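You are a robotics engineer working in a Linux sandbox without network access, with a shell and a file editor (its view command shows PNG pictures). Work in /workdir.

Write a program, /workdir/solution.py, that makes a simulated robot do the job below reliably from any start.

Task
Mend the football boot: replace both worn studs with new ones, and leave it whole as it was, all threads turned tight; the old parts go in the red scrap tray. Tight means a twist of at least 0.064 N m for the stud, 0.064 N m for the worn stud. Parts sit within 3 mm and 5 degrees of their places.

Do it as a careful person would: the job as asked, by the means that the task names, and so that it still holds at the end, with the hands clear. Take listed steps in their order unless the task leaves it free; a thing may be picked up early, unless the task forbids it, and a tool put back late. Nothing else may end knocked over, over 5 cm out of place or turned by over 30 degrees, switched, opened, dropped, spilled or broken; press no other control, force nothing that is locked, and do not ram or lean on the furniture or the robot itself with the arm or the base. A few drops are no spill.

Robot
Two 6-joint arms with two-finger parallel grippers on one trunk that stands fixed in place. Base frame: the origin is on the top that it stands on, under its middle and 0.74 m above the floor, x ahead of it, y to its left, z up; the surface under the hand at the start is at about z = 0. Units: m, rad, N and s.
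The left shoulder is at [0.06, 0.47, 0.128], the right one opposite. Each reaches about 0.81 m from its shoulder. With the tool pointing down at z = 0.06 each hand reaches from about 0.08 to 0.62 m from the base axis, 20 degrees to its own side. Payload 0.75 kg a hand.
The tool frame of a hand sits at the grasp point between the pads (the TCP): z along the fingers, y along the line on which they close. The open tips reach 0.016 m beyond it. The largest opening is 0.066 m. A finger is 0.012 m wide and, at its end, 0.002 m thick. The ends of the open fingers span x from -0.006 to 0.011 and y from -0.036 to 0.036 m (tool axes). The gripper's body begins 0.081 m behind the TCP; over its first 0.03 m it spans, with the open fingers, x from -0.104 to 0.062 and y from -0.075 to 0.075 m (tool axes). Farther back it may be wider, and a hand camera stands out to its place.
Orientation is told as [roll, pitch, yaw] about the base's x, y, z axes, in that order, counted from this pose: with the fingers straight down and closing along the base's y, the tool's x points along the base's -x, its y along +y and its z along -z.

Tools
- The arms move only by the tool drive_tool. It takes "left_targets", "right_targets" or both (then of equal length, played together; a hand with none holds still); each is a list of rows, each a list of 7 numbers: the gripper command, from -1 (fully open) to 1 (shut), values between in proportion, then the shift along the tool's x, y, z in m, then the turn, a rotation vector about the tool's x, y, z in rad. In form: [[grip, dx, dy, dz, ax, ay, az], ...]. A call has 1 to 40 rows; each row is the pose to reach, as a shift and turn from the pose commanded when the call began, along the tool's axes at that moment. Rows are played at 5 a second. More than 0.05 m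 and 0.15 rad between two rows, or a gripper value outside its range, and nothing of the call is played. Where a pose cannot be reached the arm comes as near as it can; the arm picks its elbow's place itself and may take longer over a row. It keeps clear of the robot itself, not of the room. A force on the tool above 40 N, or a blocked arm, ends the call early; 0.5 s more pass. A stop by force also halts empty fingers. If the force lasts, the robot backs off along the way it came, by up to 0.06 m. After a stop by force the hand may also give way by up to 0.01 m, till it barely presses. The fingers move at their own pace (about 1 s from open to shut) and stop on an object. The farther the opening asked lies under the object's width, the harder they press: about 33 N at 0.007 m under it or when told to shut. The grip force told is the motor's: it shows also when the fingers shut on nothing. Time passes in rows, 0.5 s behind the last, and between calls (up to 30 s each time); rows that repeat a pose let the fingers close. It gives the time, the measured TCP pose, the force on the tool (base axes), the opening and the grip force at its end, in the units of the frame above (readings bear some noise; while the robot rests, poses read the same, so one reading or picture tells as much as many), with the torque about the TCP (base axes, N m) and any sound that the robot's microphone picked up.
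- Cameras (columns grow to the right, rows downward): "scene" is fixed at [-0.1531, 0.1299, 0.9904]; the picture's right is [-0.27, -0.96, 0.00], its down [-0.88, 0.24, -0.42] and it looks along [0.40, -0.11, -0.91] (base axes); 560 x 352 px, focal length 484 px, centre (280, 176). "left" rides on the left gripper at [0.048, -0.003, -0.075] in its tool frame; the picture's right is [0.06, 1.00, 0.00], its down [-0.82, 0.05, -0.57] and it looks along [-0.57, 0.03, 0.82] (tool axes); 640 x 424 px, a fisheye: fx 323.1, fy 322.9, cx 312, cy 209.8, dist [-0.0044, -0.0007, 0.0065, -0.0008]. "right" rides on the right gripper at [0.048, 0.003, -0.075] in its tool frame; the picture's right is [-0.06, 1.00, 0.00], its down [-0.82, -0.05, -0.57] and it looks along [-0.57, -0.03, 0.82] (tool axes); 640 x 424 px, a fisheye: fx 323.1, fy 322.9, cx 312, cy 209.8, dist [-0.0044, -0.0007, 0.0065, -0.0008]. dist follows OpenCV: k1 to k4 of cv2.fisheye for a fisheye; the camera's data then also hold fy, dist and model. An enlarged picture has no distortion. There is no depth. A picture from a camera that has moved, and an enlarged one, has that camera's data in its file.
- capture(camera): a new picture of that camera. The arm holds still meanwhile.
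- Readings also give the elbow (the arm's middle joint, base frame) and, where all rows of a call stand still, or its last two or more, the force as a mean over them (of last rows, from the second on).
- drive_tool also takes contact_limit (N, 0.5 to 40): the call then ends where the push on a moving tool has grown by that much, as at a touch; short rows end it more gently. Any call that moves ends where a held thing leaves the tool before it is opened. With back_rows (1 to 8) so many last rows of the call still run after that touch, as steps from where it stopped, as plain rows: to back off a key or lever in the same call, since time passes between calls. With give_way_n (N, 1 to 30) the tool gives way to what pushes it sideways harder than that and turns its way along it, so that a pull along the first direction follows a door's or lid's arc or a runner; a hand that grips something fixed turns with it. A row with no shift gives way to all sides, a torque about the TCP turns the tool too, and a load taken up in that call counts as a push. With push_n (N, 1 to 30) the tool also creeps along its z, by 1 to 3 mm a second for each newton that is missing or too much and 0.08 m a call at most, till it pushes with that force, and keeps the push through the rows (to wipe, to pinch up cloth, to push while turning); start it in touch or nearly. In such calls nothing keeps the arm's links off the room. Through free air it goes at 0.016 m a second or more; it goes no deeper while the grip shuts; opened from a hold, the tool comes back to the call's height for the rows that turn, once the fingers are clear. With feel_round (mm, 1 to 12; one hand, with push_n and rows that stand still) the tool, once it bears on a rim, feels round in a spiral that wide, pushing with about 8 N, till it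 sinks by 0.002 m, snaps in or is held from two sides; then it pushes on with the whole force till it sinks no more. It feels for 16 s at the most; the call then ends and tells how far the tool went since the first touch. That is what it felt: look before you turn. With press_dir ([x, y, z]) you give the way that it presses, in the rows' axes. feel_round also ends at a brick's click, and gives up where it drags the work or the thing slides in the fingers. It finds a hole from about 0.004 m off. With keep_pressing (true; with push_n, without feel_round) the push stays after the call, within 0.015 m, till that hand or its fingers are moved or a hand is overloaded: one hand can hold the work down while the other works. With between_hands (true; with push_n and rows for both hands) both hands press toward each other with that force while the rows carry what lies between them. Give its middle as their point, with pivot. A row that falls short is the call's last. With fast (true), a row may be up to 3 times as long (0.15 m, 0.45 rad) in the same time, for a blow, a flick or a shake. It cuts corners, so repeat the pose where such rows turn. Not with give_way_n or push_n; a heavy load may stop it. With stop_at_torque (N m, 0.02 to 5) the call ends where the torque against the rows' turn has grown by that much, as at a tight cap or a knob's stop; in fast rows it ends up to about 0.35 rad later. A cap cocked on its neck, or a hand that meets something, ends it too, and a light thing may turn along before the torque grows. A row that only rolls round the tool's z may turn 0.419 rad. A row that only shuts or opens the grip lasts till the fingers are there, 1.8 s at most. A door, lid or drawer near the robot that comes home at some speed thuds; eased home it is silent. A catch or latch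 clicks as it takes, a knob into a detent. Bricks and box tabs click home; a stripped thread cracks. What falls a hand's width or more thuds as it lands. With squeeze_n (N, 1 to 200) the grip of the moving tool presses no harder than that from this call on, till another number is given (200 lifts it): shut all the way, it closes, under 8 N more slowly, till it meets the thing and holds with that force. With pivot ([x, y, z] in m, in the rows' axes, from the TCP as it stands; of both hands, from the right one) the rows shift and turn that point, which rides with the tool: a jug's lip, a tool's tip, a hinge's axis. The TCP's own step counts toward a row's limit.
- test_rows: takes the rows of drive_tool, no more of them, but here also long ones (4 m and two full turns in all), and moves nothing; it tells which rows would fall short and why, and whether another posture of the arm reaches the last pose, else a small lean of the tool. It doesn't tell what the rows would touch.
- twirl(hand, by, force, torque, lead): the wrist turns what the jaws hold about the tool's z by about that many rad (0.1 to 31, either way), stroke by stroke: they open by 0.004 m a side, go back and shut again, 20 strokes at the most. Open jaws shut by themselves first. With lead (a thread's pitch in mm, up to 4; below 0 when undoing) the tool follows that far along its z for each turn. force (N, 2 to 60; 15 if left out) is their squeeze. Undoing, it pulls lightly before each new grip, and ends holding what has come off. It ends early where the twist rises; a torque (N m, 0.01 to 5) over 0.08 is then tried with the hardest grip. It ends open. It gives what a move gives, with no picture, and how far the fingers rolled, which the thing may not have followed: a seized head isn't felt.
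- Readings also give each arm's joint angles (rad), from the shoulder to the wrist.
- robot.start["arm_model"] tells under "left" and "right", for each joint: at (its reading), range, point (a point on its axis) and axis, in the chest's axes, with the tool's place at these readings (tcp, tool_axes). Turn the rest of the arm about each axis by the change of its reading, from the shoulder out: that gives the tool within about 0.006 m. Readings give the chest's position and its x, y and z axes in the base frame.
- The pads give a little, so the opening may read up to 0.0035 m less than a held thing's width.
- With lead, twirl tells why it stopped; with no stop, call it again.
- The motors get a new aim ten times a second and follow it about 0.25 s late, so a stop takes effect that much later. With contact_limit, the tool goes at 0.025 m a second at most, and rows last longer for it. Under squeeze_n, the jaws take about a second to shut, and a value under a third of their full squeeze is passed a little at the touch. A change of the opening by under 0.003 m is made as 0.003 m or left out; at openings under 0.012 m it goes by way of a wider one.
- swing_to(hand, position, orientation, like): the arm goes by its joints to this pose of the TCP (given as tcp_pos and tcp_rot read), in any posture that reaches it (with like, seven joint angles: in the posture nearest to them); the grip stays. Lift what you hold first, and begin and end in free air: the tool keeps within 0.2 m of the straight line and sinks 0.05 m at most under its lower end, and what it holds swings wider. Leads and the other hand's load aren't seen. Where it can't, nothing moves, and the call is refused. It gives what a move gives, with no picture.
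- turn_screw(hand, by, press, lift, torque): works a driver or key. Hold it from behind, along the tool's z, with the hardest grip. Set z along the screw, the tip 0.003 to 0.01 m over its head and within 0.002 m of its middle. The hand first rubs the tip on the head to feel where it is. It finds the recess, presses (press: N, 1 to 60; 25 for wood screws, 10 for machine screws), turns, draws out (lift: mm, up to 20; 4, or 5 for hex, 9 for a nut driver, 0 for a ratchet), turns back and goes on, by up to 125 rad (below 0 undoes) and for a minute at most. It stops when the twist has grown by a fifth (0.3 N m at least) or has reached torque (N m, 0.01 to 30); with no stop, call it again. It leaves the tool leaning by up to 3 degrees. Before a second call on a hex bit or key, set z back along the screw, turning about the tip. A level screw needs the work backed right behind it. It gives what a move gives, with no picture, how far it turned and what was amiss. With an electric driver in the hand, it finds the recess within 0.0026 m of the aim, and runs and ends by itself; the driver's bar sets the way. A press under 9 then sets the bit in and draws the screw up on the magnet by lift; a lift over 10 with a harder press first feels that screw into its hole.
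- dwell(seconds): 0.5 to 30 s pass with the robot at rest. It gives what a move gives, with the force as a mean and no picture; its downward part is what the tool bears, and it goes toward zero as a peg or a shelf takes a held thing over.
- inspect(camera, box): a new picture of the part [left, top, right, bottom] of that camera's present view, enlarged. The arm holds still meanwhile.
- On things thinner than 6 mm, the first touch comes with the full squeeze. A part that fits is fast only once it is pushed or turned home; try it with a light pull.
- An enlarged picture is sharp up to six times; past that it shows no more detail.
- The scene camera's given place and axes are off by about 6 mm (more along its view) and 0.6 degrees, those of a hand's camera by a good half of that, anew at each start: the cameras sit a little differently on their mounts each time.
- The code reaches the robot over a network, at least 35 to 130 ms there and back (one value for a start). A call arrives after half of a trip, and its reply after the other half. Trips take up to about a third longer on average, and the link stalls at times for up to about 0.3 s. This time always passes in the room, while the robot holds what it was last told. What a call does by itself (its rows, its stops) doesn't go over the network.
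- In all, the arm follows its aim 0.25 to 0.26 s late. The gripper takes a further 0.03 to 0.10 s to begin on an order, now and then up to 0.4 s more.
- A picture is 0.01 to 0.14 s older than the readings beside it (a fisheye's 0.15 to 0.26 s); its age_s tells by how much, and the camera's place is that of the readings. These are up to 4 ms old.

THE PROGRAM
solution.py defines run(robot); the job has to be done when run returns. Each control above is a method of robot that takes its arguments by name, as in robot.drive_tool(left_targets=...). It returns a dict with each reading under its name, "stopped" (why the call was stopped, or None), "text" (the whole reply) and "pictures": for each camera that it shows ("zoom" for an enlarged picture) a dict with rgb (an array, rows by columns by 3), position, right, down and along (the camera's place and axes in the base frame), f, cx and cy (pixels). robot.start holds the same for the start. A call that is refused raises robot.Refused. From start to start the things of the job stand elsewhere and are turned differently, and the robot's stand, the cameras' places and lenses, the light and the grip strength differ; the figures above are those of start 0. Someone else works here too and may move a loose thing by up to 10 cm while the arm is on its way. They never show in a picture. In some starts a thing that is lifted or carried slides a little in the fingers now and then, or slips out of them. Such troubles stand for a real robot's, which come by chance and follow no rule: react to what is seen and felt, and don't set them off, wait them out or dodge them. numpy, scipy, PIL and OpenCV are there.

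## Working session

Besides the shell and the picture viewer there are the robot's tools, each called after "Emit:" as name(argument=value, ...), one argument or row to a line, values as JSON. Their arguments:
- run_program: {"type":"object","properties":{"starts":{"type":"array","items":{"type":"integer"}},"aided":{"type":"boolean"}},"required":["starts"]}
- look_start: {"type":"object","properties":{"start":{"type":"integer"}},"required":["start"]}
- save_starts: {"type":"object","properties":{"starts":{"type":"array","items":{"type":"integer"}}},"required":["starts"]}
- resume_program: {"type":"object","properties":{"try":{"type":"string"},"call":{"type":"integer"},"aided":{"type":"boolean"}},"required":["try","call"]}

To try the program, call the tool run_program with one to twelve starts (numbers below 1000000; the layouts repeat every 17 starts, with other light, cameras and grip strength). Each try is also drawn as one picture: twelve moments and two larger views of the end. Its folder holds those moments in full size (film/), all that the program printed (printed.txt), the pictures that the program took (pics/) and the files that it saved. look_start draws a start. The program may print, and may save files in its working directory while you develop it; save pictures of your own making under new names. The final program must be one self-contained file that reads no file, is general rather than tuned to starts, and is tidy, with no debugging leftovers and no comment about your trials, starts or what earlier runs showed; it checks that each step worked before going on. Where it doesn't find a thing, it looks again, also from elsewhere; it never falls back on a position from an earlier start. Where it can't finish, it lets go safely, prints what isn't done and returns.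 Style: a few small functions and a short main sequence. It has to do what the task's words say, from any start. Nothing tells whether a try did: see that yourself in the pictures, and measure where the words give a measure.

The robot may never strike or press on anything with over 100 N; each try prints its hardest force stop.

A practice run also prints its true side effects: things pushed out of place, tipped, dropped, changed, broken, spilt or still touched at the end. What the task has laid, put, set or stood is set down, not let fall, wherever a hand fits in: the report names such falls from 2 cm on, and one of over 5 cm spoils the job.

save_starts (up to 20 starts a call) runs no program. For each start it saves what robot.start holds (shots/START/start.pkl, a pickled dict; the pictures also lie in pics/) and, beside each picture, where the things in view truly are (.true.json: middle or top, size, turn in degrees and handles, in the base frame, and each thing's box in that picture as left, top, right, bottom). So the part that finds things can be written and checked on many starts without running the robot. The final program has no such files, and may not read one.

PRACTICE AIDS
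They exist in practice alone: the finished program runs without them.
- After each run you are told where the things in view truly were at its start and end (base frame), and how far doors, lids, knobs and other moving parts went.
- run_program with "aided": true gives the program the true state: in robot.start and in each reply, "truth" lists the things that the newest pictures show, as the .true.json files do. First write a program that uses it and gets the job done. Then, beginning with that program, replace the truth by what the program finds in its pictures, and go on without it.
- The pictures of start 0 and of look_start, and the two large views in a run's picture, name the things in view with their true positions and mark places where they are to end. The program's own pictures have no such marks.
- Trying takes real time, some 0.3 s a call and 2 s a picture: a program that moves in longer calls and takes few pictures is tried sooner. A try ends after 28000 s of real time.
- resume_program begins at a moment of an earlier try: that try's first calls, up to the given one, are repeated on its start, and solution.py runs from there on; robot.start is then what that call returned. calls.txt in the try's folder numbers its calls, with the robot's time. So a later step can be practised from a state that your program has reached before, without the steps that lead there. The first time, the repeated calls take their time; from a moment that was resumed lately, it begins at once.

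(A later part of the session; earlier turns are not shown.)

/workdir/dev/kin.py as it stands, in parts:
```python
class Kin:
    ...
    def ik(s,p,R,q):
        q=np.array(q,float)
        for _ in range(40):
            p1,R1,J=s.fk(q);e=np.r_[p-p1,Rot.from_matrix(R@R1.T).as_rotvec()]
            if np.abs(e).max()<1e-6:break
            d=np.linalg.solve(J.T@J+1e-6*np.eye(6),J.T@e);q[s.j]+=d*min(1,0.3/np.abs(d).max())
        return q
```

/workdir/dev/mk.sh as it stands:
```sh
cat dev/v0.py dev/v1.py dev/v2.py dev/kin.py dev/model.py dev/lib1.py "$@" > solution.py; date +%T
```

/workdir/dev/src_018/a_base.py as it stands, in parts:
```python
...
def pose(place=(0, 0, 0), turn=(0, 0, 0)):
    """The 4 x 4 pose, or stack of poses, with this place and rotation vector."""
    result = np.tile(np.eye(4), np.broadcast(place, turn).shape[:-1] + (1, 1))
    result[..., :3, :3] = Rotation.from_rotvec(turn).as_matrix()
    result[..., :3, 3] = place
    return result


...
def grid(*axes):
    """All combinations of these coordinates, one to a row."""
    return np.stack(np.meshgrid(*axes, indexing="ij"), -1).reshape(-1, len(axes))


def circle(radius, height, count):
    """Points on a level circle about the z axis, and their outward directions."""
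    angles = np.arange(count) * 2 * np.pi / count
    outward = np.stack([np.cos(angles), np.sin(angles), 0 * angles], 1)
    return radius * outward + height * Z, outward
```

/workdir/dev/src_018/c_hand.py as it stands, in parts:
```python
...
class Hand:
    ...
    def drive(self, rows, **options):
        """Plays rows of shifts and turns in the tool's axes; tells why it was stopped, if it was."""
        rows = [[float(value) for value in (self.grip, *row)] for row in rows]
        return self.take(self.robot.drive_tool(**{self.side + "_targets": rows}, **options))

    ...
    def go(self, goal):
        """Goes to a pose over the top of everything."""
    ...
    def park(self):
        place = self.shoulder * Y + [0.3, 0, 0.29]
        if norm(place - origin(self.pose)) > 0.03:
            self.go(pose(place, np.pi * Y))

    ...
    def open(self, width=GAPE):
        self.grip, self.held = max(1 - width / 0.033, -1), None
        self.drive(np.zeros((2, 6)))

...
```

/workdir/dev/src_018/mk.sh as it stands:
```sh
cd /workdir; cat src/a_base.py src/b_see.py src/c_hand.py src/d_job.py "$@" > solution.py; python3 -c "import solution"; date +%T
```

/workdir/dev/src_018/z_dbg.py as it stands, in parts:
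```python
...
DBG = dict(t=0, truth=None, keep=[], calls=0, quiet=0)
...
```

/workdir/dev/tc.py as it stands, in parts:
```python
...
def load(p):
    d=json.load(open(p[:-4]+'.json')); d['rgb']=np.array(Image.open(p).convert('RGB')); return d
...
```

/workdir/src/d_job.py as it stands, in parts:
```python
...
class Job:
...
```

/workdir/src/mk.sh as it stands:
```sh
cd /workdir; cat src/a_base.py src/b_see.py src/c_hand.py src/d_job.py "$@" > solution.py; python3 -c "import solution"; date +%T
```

```bash
cd /workdir && grep -n "==\|??" runs/018_start16/log.txt | cut -c1-260; echo; sed -n 1,75p runs/018_start16/log.txt | cut -c1-210
```

```text
7:[18 #16] == begin loosen
39:[198 #159] ?? TROUBLE ('the right hand shut on nothing',) [('f', ([371.,  52.,  74.]), -65.0, 0), ('w', ([394., -48., 156.]), -67.0, 0), ('w', ([390.,  77., 152.]), -65.0, 0), ('s', ([ 294., -211.,   15.]), -76.0, 0), ('r', ([315., 336.,  13.]), -110.0, 0)]
40:[205 #164] == begin loosen
64:[336 #267] ?? TROUBLE ('the right hand shut on nothing',) [('f', ([371.,  52.,  74.]), -65.0, 0), ('w', ([ 109., -102.,   -9.]), -1.0, 2), ('w', ([390.,  78., 152.]), -65.0, 0), ('s', ([ 294., -211.,   15.]), -76.0, 0), ('r', ([315., 336.,  13.]), -110.0, 0
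65:[342 #272] == begin loosen
69:[347 #276] ?? TROUBLE ("the stud isn't in its socket",) [('f', ([371.,  52.,  74.]), -65.0, 0), ('w', ([124., -84.,  -9.]), -2.0, 2), ('w', ([390.,  78., 152.]), -65.0, 0), ('r', ([315., 336.,  13.]), -110.0, 0), ('s', ([ 294., -211.,   15.]), -76.0, 0)]
70:[352 #280] == begin loosen
74:[354 #283] ?? TROUBLE ("the stud isn't in its socket",) [('f', ([371.,  52.,  74.]), -65.0, 0), ('w', ([133., -82.,  -9.]), -2.0, 5), ('w', ([390.,  78., 152.]), -65.0, 0), ('r', ([315., 336.,  13.]), -110.0, 0), ('s', ([ 294., -211.,   15.]), -76.0, 0)]

[6 #6] left mount [ 5.4 -3.4 -6.9]
[13 #12] right mount [ 2.3 -1.1 -0.1]
[13 #13]    find_boot [384.  54.   0.] ax[0. 0.] yaw-64.5
[18 #16]    find_boot [362.  64.   0.] ax[0. 0.] yaw-69.0
[18 #16]    level r n258 b6 d[ 3.6 -3.7] slant[-3.7 -3.6] rise-3.8 -> [371.2  52.2] -66.9 | tool in it [ 61.6 -22.4 276.7] ax[-4.5 18.3] yaw93.8
[18 #16]    sockets nwwnnn
[18 #16] == begin loosen
[22 #19]    find_boot [368.  50.   0.] ax[0. 0.] yaw-67.5
[22 #19]    level r n274 b6 d[0.2 0.1] slant[-3.6 -3.8] rise-5.3 -> [371.   51.3] -67.2 | tool in it [ 50.  -33.8 267.8] ax[-9.3 14.5] yaw91.9
[22 #19]    sockets nwwnnn
[28 #24]    level r n181 b5 d[-0.5 -0. ] slant[-3.6 -3.2] rise-4.4 -> [373.5  52.7] -67.5 | tool in it [102.6 -23.2 215.9] ax[-2.2  2.7] yaw60.1
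[30 #26]    seated h0.6 spin60.0 q0.79 raw [ 0.1  0.2 -0.2] ax[-0.4 -0.1] yaw0.0 [('w', ([394., -48., 152.]), -65.0, 0)]
[34 #29]    level r n88 b3 d[0.1 0.7] slant[-2.9 -3.3] rise-4.8 -> [374.3  54.3] -67.8 | tool in it [102.1 -22.8 192.5] ax[-1.1  1.5] yaw120.1
[36 #31]    seated h-0.0 spin120.1 q0.83 raw [ 0.2 -0.  -0.5] ax[-1.1  0. ] yaw0.0 [('w', ([394., -48., 152.]), -65.0, 0)]
[37 #32]    settle 1 its err [1.  1.  0.1] [-1.1  0.6 -0.2] F[-1.8, -0.9, 0.3] slack-1.5
[38 #34]    level r n74 b2 d[-0. -0.] slant[-2.9 -3.3] rise-4.6 -> [374.3  54.2] -67.8 | tool in it [101.4 -22.2 186.3] ax[-0.8  0.9] yaw120.3
[40 #36]    settle 2 its err [-0.6 -0.2 -1.2] [-0.2  0.4 -0.1] F[-0.2, 0.1, 0.9] slack5.1
[42 #38]    level r n67 b2 d[ 0.  -0.1] slant[-3.  -3.3] rise-4.4 -> [374.1  54.2] -67.8 | tool in it [101.2 -20.1 172.4] ax[0.1 0.3] yaw120.4
[55 #48]    stroke 10 calls f25 op12.0/12.0 twist -0.00/0.01 F[0.7, 0.4, -0.2]/[-4.3, -5.4, -4.0] end err [ 0.5 -0.2  0.1] 
[62 #52]    stroke 4 calls f25 op12.0/12.0 twist 0.01/-0.01 F[1.0, 1.2, 2.5]/[-1.5, -1.3, 0.5] end err [ 1.8 -0.3  0.6] 
[75 #62]    stroke 10 calls f25 op12.0/12.0 twist 0.01/0.04 F[-1.3, -1.3, -0.9]/[-0.3, -1.3, 2.0] end err [ 0.   0.3 -1.3] 
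[76 #64]    level r n70 b2 d[ 0.  -0.1] slant[-3.1 -3.3] rise-4.7 -> [374.3  54.1] -68.0 | tool in it [101.1 -21.1 170. ] ax[0.  0.1] yaw120.5
[77 #66]    seated h0.7 spin119.9 q0.88 raw [ 0.2 -0.  -0.5] ax[-0.9  0.2] yaw-0.0 [('w', ([394., -48., 153.]), -65.0, 0)]
[85 #70]    stroke 4 calls f25 op12.0/12.0 twist 0.04/0.03 F[2.1, 2.0, 5.5]/[-0.4, -1.4, -0.9] end err [ 0.4 -0.2 -3.9] 
[93 #75]    stroke 5 calls f25 op12.0/12.1 twist -0.01/0.04 F[-2.2, -1.9, -0.5]/[-1.0, -2.0, 2.2] end err [ 0.9 -0.4  1.1] 
[106 #85]    stroke 10 calls f25 op12.0/12.0 twist 0.01/0.03 F[1.8, 2.7, 8.9]/[-1.2, 0.4, 9.7] end err [1.8 0.2 2.4] 
[107 #87]    level r n67 b2 d[ 0.  -0.1] slant[-3.3 -3.3] rise-4.4 -> [374.3  54.1] -68.1 | tool in it [100.4 -22.4 168.1] ax[ 0.2 -0. ] yaw120.3
[108 #89]    seated h1.6 spin119.3 q0.90 raw [ 0.2  0.  -0.4] ax[-0.9  0.2] yaw0.0 [('w', ([394., -48., 154.]), -66.0, 0)]
[122 #99]    stroke 10 calls f12 op12.4/12.4 twist 0.04/0.00 F[-0.5, -0.2, -0.6]/[1.0, 1.8, 5.7] end err [ 2.  -0.4 -6.5] 
[131 #105]    stroke 6 calls f12 op12.4/12.4 twist 0.01/0.02 F[1.7, 3.0, 4.4]/[-1.8, -2.4, 1.3] end err [0.  1.4 7.6] 
[144 #114]    stroke 9 calls f12 op12.4/12.4 twist -0.04/0.03 F[0.0, -0.8, 1.2]/[-4.5, -6.0, -0.6] end err [ 0.2 -0.4 -6.6] 
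[145 #116]    level r n73 b2 d[-0. -0.] slant[-3.3 -3.3] rise-4.5 -> [374.5  54. ] -68.0 | tool in it [100.3 -21.2 177. ] ax[0.2 0.5] yaw119.8
[146 #118]    seated h2.4 spin118.4 q0.88 raw [ 0.2  0.  -0.4] ax[-0.8  0.3] yaw-0.0 [('w', ([394., -48., 155.]), -67.0, 0)]
[160 #128]    stroke 10 calls f12 op12.4/12.4 twist 0.01/-0.01 F[1.9, 3.4, -0.3]/[0.1, 0.1, 0.8] end err [ 2.3  1.6 -3.3] 
[173 #138]    stroke 10 calls f12 op12.4/12.4 twist 0.02/0.06 F[-0.9, -0.5, 0.4]/[-3.0, -3.0, -0.8] end err [-1.3  0.5 -4.7] 
[186 #148]    stroke 10 calls f12 op12.4/12.4 twist -0.00/0.05 F[-2.3, -2.3, -1.6]/[1.7, 1.4, 5.6] end err [ 0.4 -0.3  3.3] 
[188 #150]    level r n76 b2 d[ 0.  -0.1] slant[-3.3 -3.3] rise-4.6 -> [374.3  54.1] -68.0 | tool in it [100.7 -21.  168.2] ax[ 0.2 -0.2] yaw118.5
[189 #152]    seated h3.1 spin117.7 q0.91 raw [ 0.2  0.1 -0.3] ax[-0.9  0.3] yaw-0.0 [('w', ([394., -48., 156.]), -67.0, 0)]
[198 #159] ?? TROUBLE ('the right hand shut on nothing',) [('f', ([371.,  52.,  74.]), -65.0, 0), ('w', ([394., -48., 156.]), -67.0, 0), ('w', ([390.,  77., 152.]), -65.0, 0), ('s', ([ 294., -211.,   15.]), -76
[205 #164] == begin loosen
[209 #168]    find_boot [366.  52.   0.] ax[0. 0.] yaw-67.5
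[209 #168]    level r n277 b6 d[ 0.4 -0.3] slant[-3.7 -3.8] rise-5.6 -> [370.7  51.3] -67.0 | tool in it [ 54.5 -33.2 283.5] ax[-10.   15.8] yaw90.9
[209 #168]    sockets nwwnnn
[215 #173]    level r n173 b5 d[-0.7 -0. ] slant[-3.7 -3.1] rise-4.2 -> [373.5  52.7] -67.5 | tool in it [102.5 -23.5 215.1] ax[-1.8  2.5] yaw60.4
[216 #175]    seated h4.0 spin57.8 q0.82 raw [ 0.1  0.2 -0.3] ax[-0.2 -0.1] yaw-0.0 [('w', ([394., -48., 156.]), -67.0, 0)]
[220 #178]    level r n99 b3 d[0.1 0.8] slant[-2.9 -3.2] rise-4.8 -> [374.4  54. ] -67.7 | tool in it [102.5 -22.2 193.2] ax[-1.3  1.4] yaw117.8
[222 #180]    seated h3.2 spin117.8 q0.84 raw [ 0.1  0.  -0.2] ax[-1. -0.] yaw0.0 [('w', ([394., -48., 156.]), -67.0, 0)]
[225 #183]    level r n96 b3 d[ 0. -0.] slant[-2.9 -3.2] rise-4.6 -> [374.2  54. ] -67.7 | tool in it [101.5 -22.2 190.1] ax[-0.7  0.9] yaw118.0
[227 #186]    level r n72 b2 d[-0. -0.] slant[-2.9 -3.2] rise-4.3 -> [374.   54.2] -67.8 | tool in it [100.4 -20.3 174.4] ax[-0.4  0.4] yaw117.9
[237 #192]    stroke 6 calls f12 op12.4/12.4 twist -0.03/0.05 F[-2.8, -4.6, -0.6]/[-5.6, -6.5, 1.8] end err [ 1.2 -0.5  2. ] 
[246 #198]    stroke 6 calls f12 op12.4/12.4 twist -0.01/0.02 F[3.0, 2.9, 2.8]/[-4.2, -4.4, -0.2] end err [-1.9  0.3 -1.8] 
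[256 #206]    !! drive_tool stopped in row 7 (right hand): the held thing left the tool; the commanded pose is now the measured one ['stopped in row 7 (right hand): the held thing left the tool; the commanded p
[260 #208]    stroke 10 calls f12 op12.8/0.0 twist 0.01/-0.03 F[-2.8, -4.4, -8.2]/[1.4, 1.7, 1.4] end err [  0.4   1.4 -10.9] 
[261 #210]    level r n74 b2 d[-0.  0.] slant[-2.9 -3.2] rise-4.4 -> [373.8  54.2] -67.7 | tool in it [102.2 -21.7 183.2] ax[-0.4  1. ] yaw117.7
[262 #212]    seated h3.9 spin145.1 q0.84 raw [ 0.2 -0.1 -0.5] ax[-1.   0.4] yaw0.0 [('w', ([394., -48., 156.]), -100.0, 0)]
[275 #221]    stroke 9 calls f12 op12.4/12.4 twist -0.01/0.00 F[-2.7, -4.3, -0.1]/[-3.2, -4.9, 0.6] end err [ 0.1 -1.5  0.8] 
[289 #231]    stroke 10 calls f12 op12.4/12.4 twist 0.04/-0.01 F[5.1, 5.4, 1.1]/[6.2, 7.7, 1.7] end err [ 2.3  2.4 -3. ] 
[300 #238]    stroke 7 calls f12 op12.4/12.4 twist 0.01/0.00 F[-1.8, -1.7, 1.6]/[-3.1, -5.3, 0.7] end err [-0.4  0.2  2.9] 
[301 #240]    level r n87 b3 d[ 0.  -0.2] slant[-3.1 -3.2] rise-5.1 -> [374.3  54.3] -67.9 | tool in it [101.3 -21.  169.3] ax[ 0.4 -0.3] yaw145.5
[302 #242]    seated h4.8 spin144.9 q0.89 raw [ 0.6 -0.  -1.3] ax[-0.9  0.5] yaw0.0 [('w', ([395., -48., 157.]), -100.0, 0)]
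[316 #252]    stroke 10 calls f12 op12.4/12.4 twist 0.00/0.00 F[1.6, 1.7, 0.4]/[-0.6, -1.2, -0.8] end err [0.2 1.4 0.8] 
[326 #260]    !! drive_tool stopped in row 7 (right hand): the held thing left the tool; the commanded pose is now the measured one ['heard: thud', 'stopped in row 7 (right hand): the held thing left the tool; 
[329 #262]    stroke 10 calls f12 op17.4/0.0 twist -0.01/-0.01 F[2.9, 3.4, 1.4]/[0.5, -0.1, -0.1] end err [ 0.3  0.8 13.9] 
[336 #267] ?? TROUBLE ('the right hand shut on nothing',) [('f', ([371.,  52.,  74.]), -65.0, 0), ('w', ([ 109., -102.,   -9.]), -1.0, 2), ('w', ([390.,  78., 152.]), -65.0, 0), ('s', ([ 294., -211.,   15.]), -
[342 #272] == begin loosen
[347 #276]    find_boot [366.  52.   0.] ax[0. 0.] yaw-67.5
[347 #276]    level r n273 b6 d[ 0.6 -0.5] slant[-3.7 -3.8] rise-5.2 -> [371.2  51.4] -66.7 | tool in it [ 52.6 -34.7 282.6] ax[-9.5 15.7] yaw90.9
[347 #276]    sockets n.wnnn
[347 #276] ?? TROUBLE ("the stud isn't in its socket",) [('f', ([371.,  52.,  74.]), -65.0, 0), ('w', ([124., -84.,  -9.]), -2.0, 2), ('w', ([390.,  78., 152.]), -65.0, 0), ('r', ([315., 336.,  13.]), -110.0, 0
[352 #280] == begin loosen
[354 #283]    find_boot [368.  50.   0.] ax[0. 0.] yaw-67.5
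[354 #283]    level r n271 b6 d[-0.  0.] slant[-3.7 -3.8] rise-5.4 -> [371.4  51.2] -66.8 | tool in it [ 53.2 -36.1 279.3] ax[-9.9 14.7] yaw91.1
[354 #283]    sockets n.wnnn
[354 #283] ?? TROUBLE ("the stud isn't in its socket",) [('f', ([371.,  52.,  74.]), -65.0, 0), ('w', ([133., -82.,  -9.]), -2.0, 5), ('w', ([390.,  78., 152.]), -65.0, 0), ('r', ([315., 336.,  13.]), -110.0, 0
[359 #287] Traceback (most recent call last):
```

```bash
cd /workdir && sed -n 50,80p runs/018_start16/calls.txt | cut -c1-250; ls runs/018_start16; ls runs/018_start16 | head; sed -n 247,263p runs/018_start16/calls.txt | cut -c1-250
```

```text
50 58.4 s drive_tool
51 59.6 s drive_tool
52 61.7 s drive_tool
53 62.7 s drive_tool
54 63.7 s drive_tool
55 64.8 s drive_tool
56 65.8 s drive_tool
57 66.8 s drive_tool
58 67.8 s drive_tool
59 69.5 s drive_tool
60 71.5 s drive_tool
61 72.7 s drive_tool
62 74.7 s drive_tool
63 75.8 s dwell
64 76.0 s capture
65 77.2 s dwell
66 77.3 s inspect
67 79.3 s drive_tool
68 81.3 s drive_tool
69 82.6 s drive_tool
70 84.6 s drive_tool
71 85.6 s drive_tool
72 87.3 s drive_tool
73 89.3 s drive_tool
74 90.5 s drive_tool
75 92.6 s drive_tool
76 93.9 s drive_tool
77 94.9 s drive_tool
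78 95.9 s drive_tool
79 96.9 s drive_tool
80 98.0 s drive_tool
calls.txt
film
film.png
keep.pkl
log.txt
pics
printed.txt
solution.py
calls.txt
film
film.png
keep.pkl
log.txt
pics
printed.txt
solution.py
247 307.3 s drive_tool
248 308.4 s drive_tool
249 310.2 s drive_tool
250 312.3 s drive_tool
251 313.9 s drive_tool
252 315.9 s drive_tool
253 316.9 s drive_tool
254 318.0 s drive_tool
255 319.0 s drive_tool
256 320.0 s drive_tool
257 321.1 s drive_tool
258 322.1 s drive_tool
259 323.7 s drive_tool
260 325.8 s drive_tool
261 327.2 s drive_tool
262 329.2 s drive_tool
263 330.5 s drive_tool
```

```bash
cd /workdir && for r in runs/018_*; do echo $r $(grep -c stroke $r/log.txt) $(grep "stroke" $r/log.txt | awk '{print $4}' | sort -n | uniq -c | tr '\n' ';'); done; for r in runs/018_*; do echo $r; grep "settle" $r/log.txt | grep -o "slack.*" | tr '\n' ' '; echo; done
```

```text
runs/018_start0 77 12 4; 14 5; 12 6; 7 7; 2 8; 6 9; 24 10;
runs/018_start1 83 29 4; 12 5; 13 6; 5 7; 1 8; 6 9; 17 10;
runs/018_start10 77 17 4; 11 5; 14 6; 8 7; 2 8; 2 9; 23 10;
runs/018_start12 85 16 4; 11 5; 11 6; 12 7; 4 8; 2 9; 29 10;
runs/018_start14 64 10 4; 9 5; 18 6; 3 7; 3 8; 2 9; 19 10;
runs/018_start16 20 2 4; 1 5; 3 6; 1 7; 2 9; 11 10;
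runs/018_start2 83 16 4; 9 5; 20 6; 5 7; 4 8; 3 9; 26 10;
runs/018_start4 78 11 4; 12 5; 9 6; 7 7; 5 8; 9 9; 25 10;
runs/018_start5 80 6 4; 6 5; 11 6; 9 7; 7 8; 3 9; 38 10;
runs/018_start7 75 12 4; 7 5; 16 6; 7 7; 5 8; 5 9; 23 10;
runs/018_start0
slack87.6 slack94.7 slack29.8 slack36.1 slack39.1 slack69.6 slack115.3 slack108.8 slack99.3 slack97.2 slack80.8 slack84.2 slack85.1 slack85.6 slack92.8 slack26.8 slack33.5 slack45.8 slack52.8 slack55.2 slack55.7 slack113.3 slack106.2 slack96.5 slack94.1 slack25.9 slack29.2 slack30.3 slack23.7 slack30.2 
runs/018_start1
slack73.6 slack81.0 slack42.2 slack49.3 slack50.7 slack53.9 slack105.6 slack96.8 slack85.5 slack82.9 slack75.5 slack79.0 slack79.9 slack74.6 slack81.7 slack79.4 slack86.5 slack77.0 slack84.6 slack87.9 slack47.9 slack55.9 slack55.7 slack40.2 slack28.5 slack26.2 slack32.9 slack36.7 slack36.8 slack75.9 slack83.2 
runs/018_start10
slack64.7 slack71.7 slack10.9 slack17.5 slack21.1 slack42.5 slack107.5 slack95.3 slack85.3 slack82.9 slack66.0 slack69.6 slack69.5 slack64.9 slack72.4 slack100.7 slack108.0 slack99.2 slack106.4 slack107.7 slack66.9 slack53.6 slack40.0 slack30.4 slack28.2 slack23.7 slack27.1 slack27.3 slack98.9 slack106.0 
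runs/018_start12
slack33.1 slack39.7 slack33.0 slack40.0 slack39.5 slack42.8 slack105.5 slack93.3 slack82.7 slack80.3 slack84.9 slack88.9 slack89.9 slack28.8 slack35.8 slack89.2 slack96.4 slack88.4 slack95.8 slack96.8 slack43.8 slack59.4 slack50.4 slack40.7 slack38.5 slack45.0 slack49.0 slack49.7 slack87.9 slack95.2 
runs/018_start14
slack65.4 slack72.5 slack32.4 slack39.5 slack38.7 slack105.1 slack107.6 slack95.1 slack84.3 slack81.7 slack58.7 slack64.0 slack65.0 slack62.6 slack69.6 slack27.9 slack34.8 
runs/018_start16
slack-1.5 slack5.1 
runs/018_start2
slack98.4 slack105.4 slack41.5 slack48.1 slack48.2 slack70.4 slack102.9 slack93.0 slack81.8 slack79.1 slack96.5 slack100.3 slack100.8 slack96.1 slack103.4 slack53.9 slack60.5 slack50.8 slack57.7 slack58.6 slack48.7 slack104.8 slack93.9 slack83.7 slack81.2 slack16.0 slack19.8 slack13.1 slack6.5 slack2.1 slack51.7 slack58.7 
runs/018_start4
slack99.5 slack106.8 slack42.2 slack49.2 slack49.8 slack82.7 slack61.6 slack61.0 slack60.6 slack60.6 slack100.6 slack104.3 slack105.3 slack97.7 slack104.6 slack55.1 slack62.1 slack17.9 slack24.1 slack24.4 slack54.0 slack107.6 slack94.6 slack83.8 slack81.1 slack55.1 slack58.8 slack59.7 slack52.3 slack59.5 
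runs/018_start5
slack99.3 slack106.7 slack42.4 slack48.9 slack49.9 slack89.3 slack70.9 slack71.7 slack71.0 slack70.5 slack98.6 slack102.6 slack103.5 slack98.1 slack104.9 slack32.3 slack39.1 slack26.3 slack33.1 slack32.8 slack63.4 slack68.9 slack76.8 slack76.2 slack75.8 slack31.4 slack35.8 slack36.3 slack30.0 slack37.0 
runs/018_start7
slack36.8 slack43.8 slack16.7 slack23.4 slack24.5 slack48.1 slack109.3 slack107.2 slack98.3 slack96.2 slack34.2 slack37.7 slack38.8 slack35.0 slack42.0 slack98.9 slack100.7 slack99.1 slack100.4 slack102.0 slack34.8 slack58.4 slack44.7 slack36.3 slack34.6 slack15.4 slack19.0 slack19.8 slack98.2 slack99.8 
```

```bash
cd /workdir && ls -la dev | head -80; python3 - <<'E'
import pickle,numpy as np
s=pickle.load(open('shots/16/start.pkl','rb'))
for k,v in s.items():
    if k not in('pictures','text','truth'): print(k,v)
E
```

```text
total 19656
drwxr-xr-x 3 agent agent     4096 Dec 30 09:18 .
drwxr-xr-x 8 agent agent     4096 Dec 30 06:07 ..
-rw-r--r-- 1 agent agent 12220583 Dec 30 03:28 V.pkl
-rw-r--r-- 1 agent agent     1162 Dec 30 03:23 e1.py
-rw-r--r-- 1 agent agent      782 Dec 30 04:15 e10.py
-rw-r--r-- 1 agent agent      980 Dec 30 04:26 e11.py
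-rw-r--r-- 1 agent agent     1394 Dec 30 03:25 e2.py
-rw-r--r-- 1 agent agent     1218 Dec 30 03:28 e3.py
-rw-r--r-- 1 agent agent      630 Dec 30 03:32 e4.py
-rw-r--r-- 1 agent agent      720 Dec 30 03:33 e5.py
-rw-r--r-- 1 agent agent      612 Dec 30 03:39 e6.py
-rw-r--r-- 1 agent agent     1258 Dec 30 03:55 e7.py
-rw-r--r-- 1 agent agent     1522 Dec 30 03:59 e8.py
-rw-r--r-- 1 agent agent     1173 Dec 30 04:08 e9.py
-rw-r--r-- 1 agent agent     1091 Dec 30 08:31 keep.py
-rw-r--r-- 1 agent agent     1019 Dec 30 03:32 kin.py
-rw-r--r-- 1 agent agent     1118 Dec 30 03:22 lay.py
-rw-r--r-- 1 agent agent     1524 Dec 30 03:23 lib0.py
-rw-r--r-- 1 agent agent     8639 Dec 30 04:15 lib1.py
-rw-r--r-- 1 agent agent  2629731 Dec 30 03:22 m0.png
-rw-r--r-- 1 agent agent  2340366 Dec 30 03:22 m1.png
-rw-r--r-- 1 agent agent       99 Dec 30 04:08 mk.sh
-rw-r--r-- 1 agent agent     1595 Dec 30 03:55 model.py
-rw-r--r-- 1 agent agent      276 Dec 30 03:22 mont.py
-rw-r--r-- 1 agent agent     2077 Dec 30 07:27 plan.py
-rw-r--r-- 1 agent agent      731 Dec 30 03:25 reach.py
drwxr-xr-x 2 agent agent     4096 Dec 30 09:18 src_018
-rw-r--r-- 1 agent agent  1534104 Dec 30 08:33 t.png
-rw-r--r-- 1 agent agent     1571 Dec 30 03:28 t1.py
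-rw-r--r-- 1 agent agent  1213933 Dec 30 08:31 t2.png
-rw-r--r-- 1 agent agent     2382 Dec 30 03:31 t2.py
-rw-r--r-- 1 agent agent      720 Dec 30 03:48 t3.py
-rw-r--r-- 1 agent agent     2781 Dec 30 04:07 t4.py
-rw-r--r-- 1 agent agent     1390 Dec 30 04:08 t5.py
-rw-r--r-- 1 agent agent      242 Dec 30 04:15 t6.py
-rw-r--r-- 1 agent agent      561 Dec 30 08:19 tc.py
-rw-r--r-- 1 agent agent     1077 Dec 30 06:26 tg.py
-rw-r--r-- 1 agent agent      500 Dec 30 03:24 tile.py
-rw-r--r-- 1 agent agent      964 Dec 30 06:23 to.py
-rw-r--r-- 1 agent agent     1592 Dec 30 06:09 ts.py
-rw-r--r-- 1 agent agent     4619 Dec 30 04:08 v0.py
-rw-r--r-- 1 agent agent     3304 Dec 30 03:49 v1.py
-rw-r--r-- 1 agent agent     3657 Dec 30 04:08 v2.py
-rw-r--r-- 1 agent agent      687 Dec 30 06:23 x1.py
-rw-r--r-- 1 agent agent     1700 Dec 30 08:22 x2.py
stopped None
t 0.0
left_tcp_pos [0.2987, 0.1889, 0.3249]
left_tcp_rot [0.009, 0.01, -0.004]
left_force [0.2, -0.1, -0.3]
left_ft_torque [0.02, 0.02, -0.04]
left_opening 0.066
left_finger_force 0.2
left_joint angles [0.866, 0.105, 0.0, 1.11, 0.002, 1.941, 0.862]
left_elbow [0.1189, 0.4011, 0.4201]
right_tcp_pos [0.2759, -0.0853, 0.3098]
right_tcp_rot [-0.012, 0.009, 0.005]
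right_force [0.3, 0.3, -0.3]
right_ft_torque [0.01, -0.01, -0.01]
right_opening 0.066
right_finger_force 0.0
right_joint angles [1.058, 0.408, 0.0, 0.716, 0.003, 2.033, 1.054]
right_elbow [0.1451, -0.3189, 0.38]
chest position [-0.0002, 0.0, 0.128]
chest axes [[1.0, 0.0, 0.0], [0.0, 1.0, 0.0], [0.0, 0.0, 1.0]]
arm_model {'left': {'at': [0.86603, 0.10455, 0.00017, 1.11038, 0.00244, 1.94098, 0.86237], 'range': [[-3.05433, 3.05433], [-1.81514, 1.22173], [0.0, 0.0], [0.03491, 3.10669], [-3.05433, 3.05433], [-1.8326, 2.19911], [-3.05433, 3.05433]], 'point': [[0.06, 0.47, -0.048], [0.06, 0.47, 0.0], [0.06, 0.47, 0.0], [0.1187, 0.401, 0.2922], [0.2401, 0.2582, 0.3618], [0.3008, 0.1868, 0.3967], [0.2997, 0.1878, 0.292]], 'axis': [[0.0, 0.0, -1.0], [0.7618, 0.6478, 0.0], [0.0, 0.0, 0.0], [0.7618, 0.6478, 0.0], [-0.6072, 0.7141, -0.3484], [0.7624, 0.6471, -0.0023], [0.0111, -0.0095, 0.9999]], 'slides': [False, False, False, False, False, False, False], 'tcp': [0.2987, 0.1887, 0.197], 'tool_axes': [[-0.9999, 0.0037, 0.0104], [0.0038, 0.9999, 0.0095], [-0.0103, 0.0095, -0.9999]]}, 'right': {'at': [1.05819, 0.40806, 0.0, 0.71558, 0.00279, 2.03383, 1.05383], 'range': [[-3.05433, 3.05433], [-1.81514, 1.22173], [0.0, 0.0], [0.03491, 3.10669], [-3.05433, 3.05433], [-1.8326, 2.19911], [-3.05433, 3.05433]], 'point': [[0.06, -0.47, -0.048], [0.06, -0.47, 0.0], [0.06, -0.47, 0.0], [0.1452, -0.3186, 0.2518], [0.2336, -0.1614, 0.3382], [0.2779, -0.0829, 0.3815], [0.2768, -0.0842, 0.2767]], 'axis': [[0.0, 0.0, 1.0], [-0.8715, 0.4904, 0.0], [0.0, 0.0, 0.0], [-0.8715, 0.4904, 0.0], [0.4422, 0.7858, 0.4323], [-0.8721, 0.4894, 0.0025], [-0.01, -0.0127, -0.9999]], 'slides': [False, False, False, False, False, False, False], 'tcp': [0.2759, -0.0854, 0.1818], 'tool_axes': [[-0.9999, -0.0048, 0.0093],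 [-0.0049, 0.9999, -0.0127], [-0.0092, -0.0127, -0.9999]]}}
```

```bash
cd /workdir && cat dev/kin.py; cat > dev/x3.py <<'E'
def _run(robot):
    job = Job(robot); h = job.right; job.left.park()
    rng = np.random.default_rng(int(robot.start['right_tcp_pos'][0] * 1e4))
    data = []
    for slack in (0.003, 0.02, 0.06):
        for r in np.arange(0.56, 0.3, -0.002):
            goal = pose(h.shoulder * [1, 1, 0] + r * np.array([np.cos(1.0), np.sin(1.0), 0]) + 0.205 * Z, 1.0 * Z) @ pose(turn=np.pi * Y)
            if h.slack(goal) > slack: break
        h.go(goal); pos = np.zeros(3)
        for k in range(110):
            sig = rng.choice([0.0005, 0.001, 0.002, 0.003])
            d = rng.normal(0, sig, 3) - 0.15 * pos
            if k % 11 == 10: d = d * 0
            pos += d
            row = [*(d @ h.read[:3, :3]), 0, 0, 0]
            h.drive([row, row])
            o = DBG['last']
            data.append(dict(slack=slack, d=d, row=row, pos=o['right_tcp_pos'], rot=o['right_tcp_rot'], q=o['right_joint angles'], F=o['right_force'], T=o['right_ft_torque'], t=o['t'], text=o['text'] if k == 0 else ''))
    pickle.dump((robot.start['arm_model'], data), open('sysid.pkl', 'wb'))
E
sh src/mk.sh src/z_dbg.py dev/x3.py
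```

```text
class Kin:
    def __init__(s,start,side):
        m=start['arm_model'][side];s.at=np.array(m['at']);s.pt=np.array(m['point'])+start['chest position'];s.ax=np.array(m['axis'])
        s.tcp=np.array(m['tcp'])+start['chest position'];u,_,vt=np.linalg.svd(np.array(m['tool_axes']).T);s.R=u@vt;s.rng=np.array(m['range'])
        s.j=[i for i in range(7) if np.any(s.ax[i])]
    def fk(s,q):
        R=np.eye(3);t=np.zeros(3);J=[]
        for i in s.j:
            a=s.ax[i]/np.linalg.norm(s.ax[i]);J.append((R@a,R@s.pt[i]+t))
            M=Rot.from_rotvec(a*(q[i]-s.at[i])).as_matrix();t=t+R@(s.pt[i]-M@s.pt[i]);R=R@M
        p=R@s.tcp+t
        return p,R@s.R,np.array([np.r_[np.cross(a,p-o),a] for a,o in J]).T
    def ik(s,p,R,q):
        q=np.array(q,float)
        for _ in range(40):
            p1,R1,J=s.fk(q);e=np.r_[p-p1,Rot.from_matrix(R@R1.T).as_rotvec()]
            if np.abs(e).max()<1e-6:break
            d=np.linalg.solve(J.T@J+1e-6*np.eye(6),J.T@e);q[s.j]+=d*min(1,0.3/np.abs(d).max())
        return q
09:20:39
```

Emit:
run_program(
  starts=[16,0,5],
)

```text
start 16: the program ran to its end; ended at 350 s after 337 calls; force stops 0; side effects: none; picture: runs/019_start16/film.png
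truly, at the start (base frame, m): football boot middle [0.371, 0.052, 0.074], turned -65.0 degrees; stud middle [0.288, -0.186, 0.037], turned -76.0 degrees; stud middle [0.432, -0.031, 0.154], turned -65.0 degrees; stud middle [0.339, 0.054, 0.154], turned -65.0 degrees; stud middle [0.3, -0.235, 0.037], turned -76.0 degrees; stud middle [0.32, 0.1, 0.154], turned -65.0 degrees; stud middle [0.369, 0.123, 0.154], turned -65.0 degrees; worn stud middle [0.394, -0.048, 0.152], turned -65.0 degrees; worn stud middle [0.39, 0.077, 0.152], turned -65.0 degrees; red scrap tray top [0.315, 0.336, 0.004], turned -110.0 degrees; stud block middle [0.294, -0.211, 0.015], turned -76.0 degrees; red scrap tray middle [0.315, 0.336, 0.013], turned -110.0 degrees
truly, at the end (base frame, m): football boot middle [0.371, 0.052, 0.074], turned -65.0 degrees; stud middle [0.288, -0.186, 0.037], turned -76.0 degrees; stud middle [0.432, -0.031, 0.154], turned -65.0 degrees; stud middle [0.339, 0.054, 0.154], turned -65.0 degrees; stud middle [0.3, -0.235, 0.037], turned -76.0 degrees; stud middle [0.32, 0.1, 0.154], turned -65.0 degrees; stud middle [0.369, 0.123, 0.154], turned -65.0 degrees; worn stud middle [0.394, -0.048, 0.152], turned -65.0 degrees; worn stud middle [0.39, 0.077, 0.152], turned -65.0 degrees; red scrap tray top [0.315, 0.336, 0.004], turned -110.0 degrees; stud block middle [0.294, -0.211, 0.015], turned -76.0 degrees; red scrap tray middle [0.315, 0.336, 0.013], turned -110.0 degrees
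real 291 s

start 0: the program ran to its end; ended at 333 s after 337 calls; force stops 0; side effects: none; picture: runs/019_start0/film.png
truly, at the start (base frame, m): football boot middle [0.199, -0.017, 0.074], turned -52.0 degrees; stud middle [0.292, -0.234, 0.037], turned -74.0 degrees; stud middle [0.277, -0.083, 0.154], turned -52.0 degrees; stud middle [0.167, -0.022, 0.154], turned -52.0 degrees; stud middle [0.305, -0.282, 0.037], turned -74.0 degrees; stud middle [0.138, 0.019, 0.154], turned -52.0 degrees; stud middle [0.181, 0.052, 0.154], turned -52.0 degrees; worn stud middle [0.244, -0.109, 0.152], turned -52.0 degrees; worn stud middle [0.212, 0.013, 0.152], turned -52.0 degrees; red scrap tray top [0.323, 0.265, 0.004], turned -69.0 degrees; stud block middle [0.298, -0.258, 0.015], turned -74.0 degrees; red scrap tray middle [0.323, 0.265, 0.013], turned -69.0 degrees
truly, at the end (base frame, m): football boot middle [0.199, -0.017, 0.074], turned -52.0 degrees; stud middle [0.292, -0.234, 0.037], turned -74.0 degrees; stud middle [0.277, -0.083, 0.154], turned -52.0 degrees; stud middle [0.167, -0.022, 0.154], turned -52.0 degrees; stud middle [0.305, -0.282, 0.037], turned -74.0 degrees; stud middle [0.138, 0.019, 0.154], turned -52.0 degrees; stud middle [0.181, 0.052, 0.154], turned -52.0 degrees; worn stud middle [0.244, -0.109, 0.152], turned -52.0 degrees; worn stud middle [0.212, 0.013, 0.152], turned -52.0 degrees; red scrap tray top [0.323, 0.265, 0.004], turned -69.0 degrees; stud block middle [0.298, -0.258, 0.015], turned -74.0 degrees; red scrap tray middle [0.323, 0.265, 0.013], turned -69.0 degrees
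real 288 s

start 5: the program ran to its end; ended at 336 s after 337 calls; force stops 0; side effects: none; picture: runs/019_start5/film.png
truly, at the start (base frame, m): football boot middle [0.216, -0.001, 0.074], turned -116.0 degrees; stud middle [0.333, -0.236, 0.037], turned -84.0 degrees; stud middle [0.191, -0.101, 0.154], turned -116.0 degrees; stud middle [0.197, 0.024, 0.154], turned -116.0 degrees; stud middle [0.338, -0.285, 0.037], turned -84.0 degrees; stud middle [0.221, 0.068, 0.154], turned -116.0 degrees; stud middle [0.269, 0.045, 0.154], turned -116.0 degrees; worn stud middle [0.153, -0.083, 0.152], turned -116.0 degrees; worn stud middle [0.247, 0.0, 0.152], turned -116.0 degrees; red scrap tray top [0.298, 0.235, 0.004], turned -62.0 degrees; red scrap tray middle [0.298, 0.235, 0.013], turned -62.0 degrees; stud block middle [0.336, -0.26, 0.015], turned -84.0 degrees
truly, at the end (base frame, m): football boot middle [0.216, -0.001, 0.074], turned -116.0 degrees; stud middle [0.333, -0.236, 0.037], turned -84.0 degrees; stud middle [0.191, -0.101, 0.154], turned -116.0 degrees; stud middle [0.197, 0.024, 0.154], turned -116.0 degrees; stud middle [0.338, -0.285, 0.037], turned -84.0 degrees; stud middle [0.221, 0.068, 0.154], turned -116.0 degrees; stud middle [0.269, 0.045, 0.154], turned -116.0 degrees; worn stud middle [0.153, -0.083, 0.152], turned -116.0 degrees; worn stud middle [0.247, 0.0, 0.152], turned -116.0 degrees; red scrap tray top [0.298, 0.235, 0.004], turned -62.0 degrees; stud block middle [0.336, -0.26, 0.015], turned -84.0 degrees; red scrap tray middle [0.298, 0.235, 0.013], turned -62.0 degrees
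real 282 s
```

```bash
cd /workdir && cat > dev/sid.py <<'E'
import pickle,numpy as np,sys
from scipy.spatial.transform import Rotation as Rot
exec(open('/workdir/dev/kin.py').read())
np.set_printoptions(precision=1,suppress=True,linewidth=200)
def load(run):
    am,data=pickle.load(open(f'/workdir/runs/{run}/sysid.pkl','rb'))
    K=Kin({'arm_model':am,'chest position':np.array([0,0,0.128])},'right')
    out={}
    for sl in sorted({d['slack'] for d in data}):
        D=[d for d in data if d['slack']==sl]
        P=np.array([d['pos'] for d in D]); R=[Rot.from_euler('xyz',d['rot']).as_matrix()@np.diag([-1,1,-1]) for d in D]
        Q=np.array([K.ik(p,r,d['q']) for p,r,d in zip(P,R,D)])
        C=np.cumsum([d['d'] for d in D],0); C+=(P-C).mean(0)
        Rm=Rot.from_matrix(R).mean().as_matrix()
        QC=np.array([K.ik(c,Rm,d['q']) for c,d in zip(C,D)])
        out[sl]=dict(P=P,C=C,Q=Q[:,K.j],QC=QC[:,K.j],Qr=np.array([d['q'] for d in D])[:,K.j],F=np.array([d['F'] for d in D]),T=np.array([d['T'] for d in D]),K=K,q0=Q.mean(0))
    return out
E
cat > /tmp/p.py <<'E'
exec(open('/workdir/dev/sid.py').read())
import matplotlib; matplotlib.use('Agg'); import matplotlib.pyplot as plt
o=load('019_start16')
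fig,ax=plt.subplots(5,3,figsize=(20,13))
for c,(sl,d) in enumerate(o.items()):
    for r,j in enumerate((0,1,2,3,4)):
        ax[r,c].plot((d['QC'][:,j]-d['QC'][:,j].mean())*1e3,'.-'); ax[r,c].plot((d['Q'][:,j]-d['QC'][:,j].mean())*1e3,'.-'); ax[r,c].set_title(f'slack {sl} joint {j}'); ax[r,c].grid()
plt.tight_layout(); plt.savefig('/workdir/dev/t.png',dpi=80)
E
python3 /tmp/p.py
```

```text
Traceback (most recent call last):
  File "/tmp/p.py", line 2, in <module>
    import matplotlib; matplotlib.use('Agg'); import matplotlib.pyplot as plt
    ^^^^^^^^^^^^^^^^^
ModuleNotFoundError: No module named 'matplotlib'
```

```bash
cd /workdir && cat > dev/pl.py <<'E'
import cv2,numpy as np
COL=[(200,60,0),(0,0,220),(0,150,0),(150,0,150),(0,140,200),(0,0,0)]
def panel(series,title='',w=620,h=200,xy=False):
    im=np.full((h,w,3),255,np.uint8)
    S=[(np.asarray(s[0]),np.asarray(s[1])) if xy else (np.arange(len(s)),np.asarray(s)) for s in series]
    x0,x1=min(s[0].min() for s in S),max(s[0].max() for s in S); y0,y1=min(s[1].min() for s in S),max(s[1].max() for s in S)+1e-9
    f=lambda x,y:np.int32(np.stack([(x-x0)/(x1-x0+1e-9)*(w-50)+45,(y1-y)/(y1-y0)*(h-30)+20],-1))
    st=10**np.floor(np.log10(y1-y0)); st=st/2 if (y1-y0)/st<3 else st
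    for y in np.arange(np.ceil(y0/st)*st,y1,st):
        p=f(np.array(x0),np.array(y)); cv2.line(im,(45,int(p[1])),(w,int(p[1])),(220,220,220)); cv2.putText(im,'%g'%round(y,6),(0,int(p[1])+4),0,0.35,(0,0,0))
    for (x,y),c in zip(S,COL*5):
        p=f(x,y)
        if not xy: cv2.polylines(im,[p],False,c,1,cv2.LINE_AA)
        for q in p: cv2.circle(im,tuple(map(int,q)),2,c,-1)
    cv2.putText(im,title+(' x %.3g..%.3g'%(x0,x1) if xy else ''),(50,12),0,0.45,(0,0,0)); return im
def sheet(ps,cols,path='/workdir/dev/t.png'):
    ps=ps+[np.full_like(ps[0],255)]*(-len(ps)%cols)
    cv2.imwrite(path,np.vstack([np.hstack(ps[i:i+cols]) for i in range(0,len(ps),cols)]))
E
cat > /tmp/p.py <<'E'
exec(open('/workdir/dev/sid.py').read()); exec(open('/workdir/dev/pl.py').read())
o=load('019_start16'); ps=[]
for j in range(5):
    for sl,d in o.items():
        m=d['QC'][:,j].mean(); ps.append(panel([(d['QC'][:70,j]-m)*1e3,(d['Q'][:70,j]-m)*1e3],f'slack {sl} joint {j} (mrad): blue cmd, red read'))
sheet(ps,3)
E
python3 /tmp/p.py
```

```text
(no output)
```

View /workdir/dev/t.png

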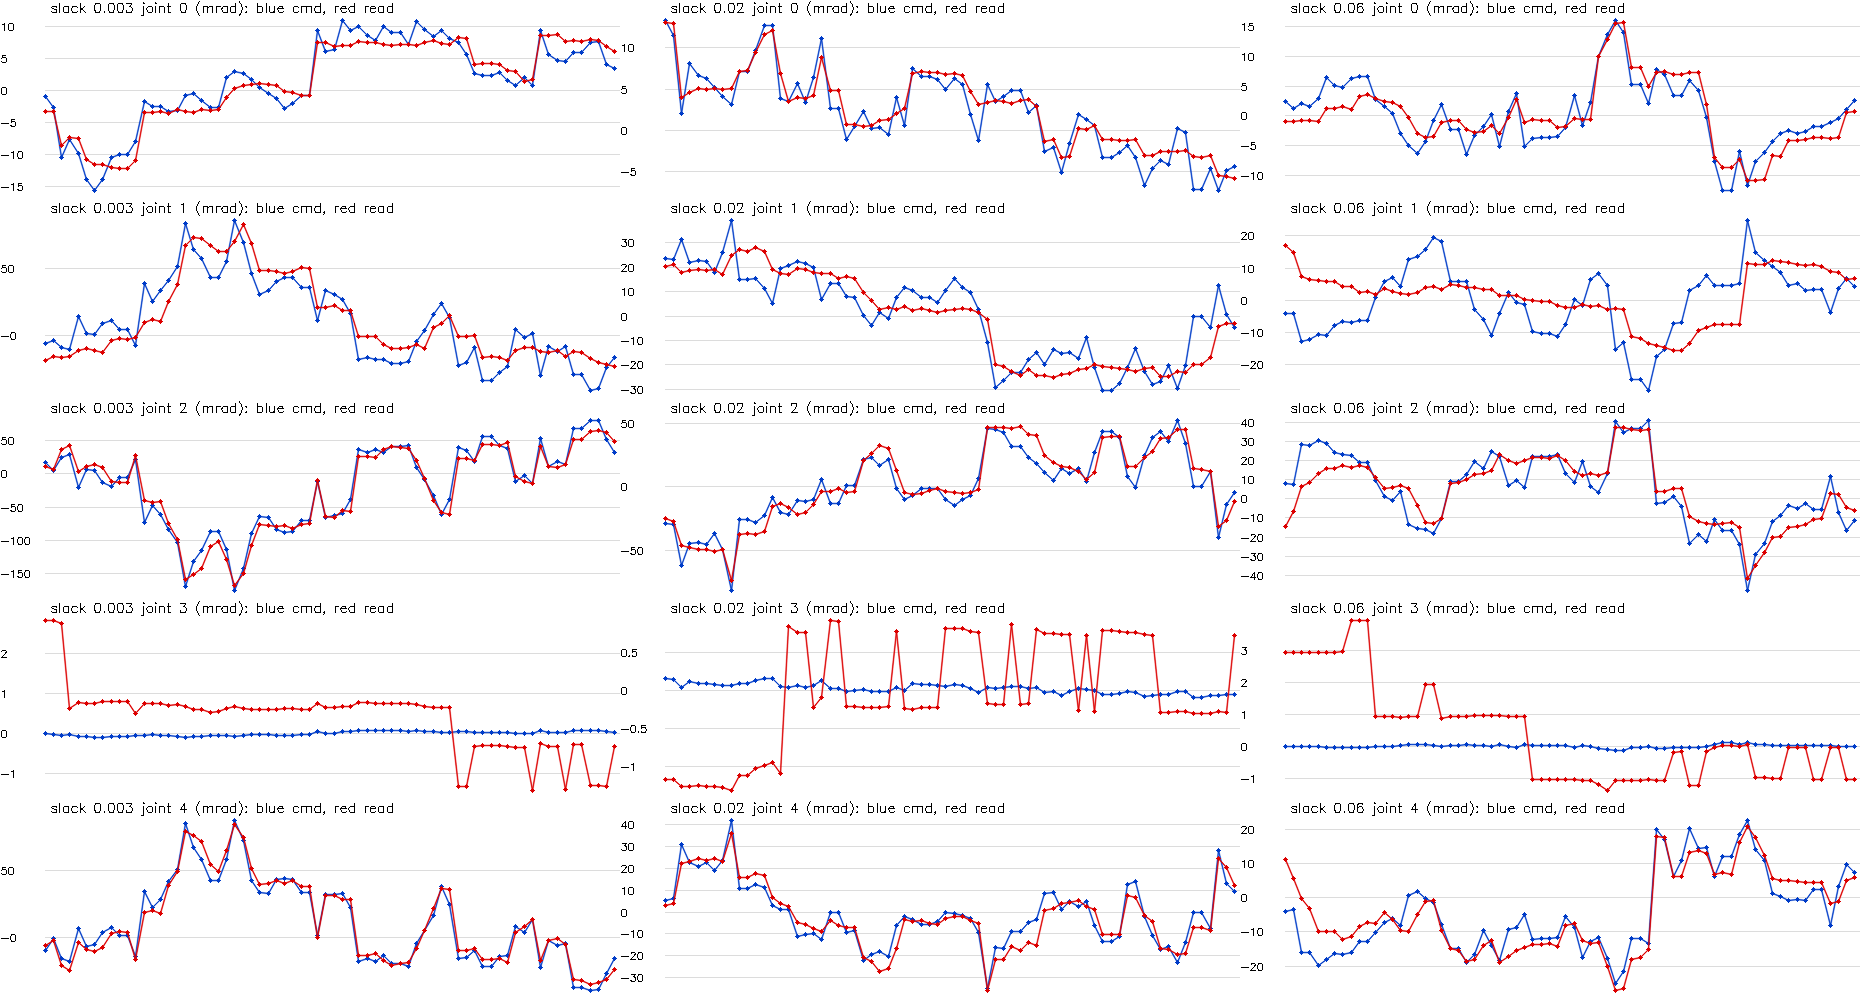

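```bash
cd /workdir && cat > /tmp/p.py <<'E'
exec(open('/workdir/dev/sid.py').read()); exec(open('/workdir/dev/pl.py').read())
ps=[]
O={r:load('019_start'+r) for r in('16','0','5')}
for j in (0,1,2,4):
    for r,o in O.items():
        S=[]
        for sl,d in o.items():
            e=(d['QC'][1:,j]-d['Q'][:-1,j])*1e3; dq=np.diff(d['Q'][:,j])*1e3
            lim=(12,40,40,0,25)[j]; k=np.abs(e)<lim; S.append((e[k],dq[k]))
        ps.append(panel(S,f'start {r} joint {j}: move vs lead',h=260,xy=True))
sheet(ps,3)
E
python3 /tmp/p.py
```

```text
(no output)
```

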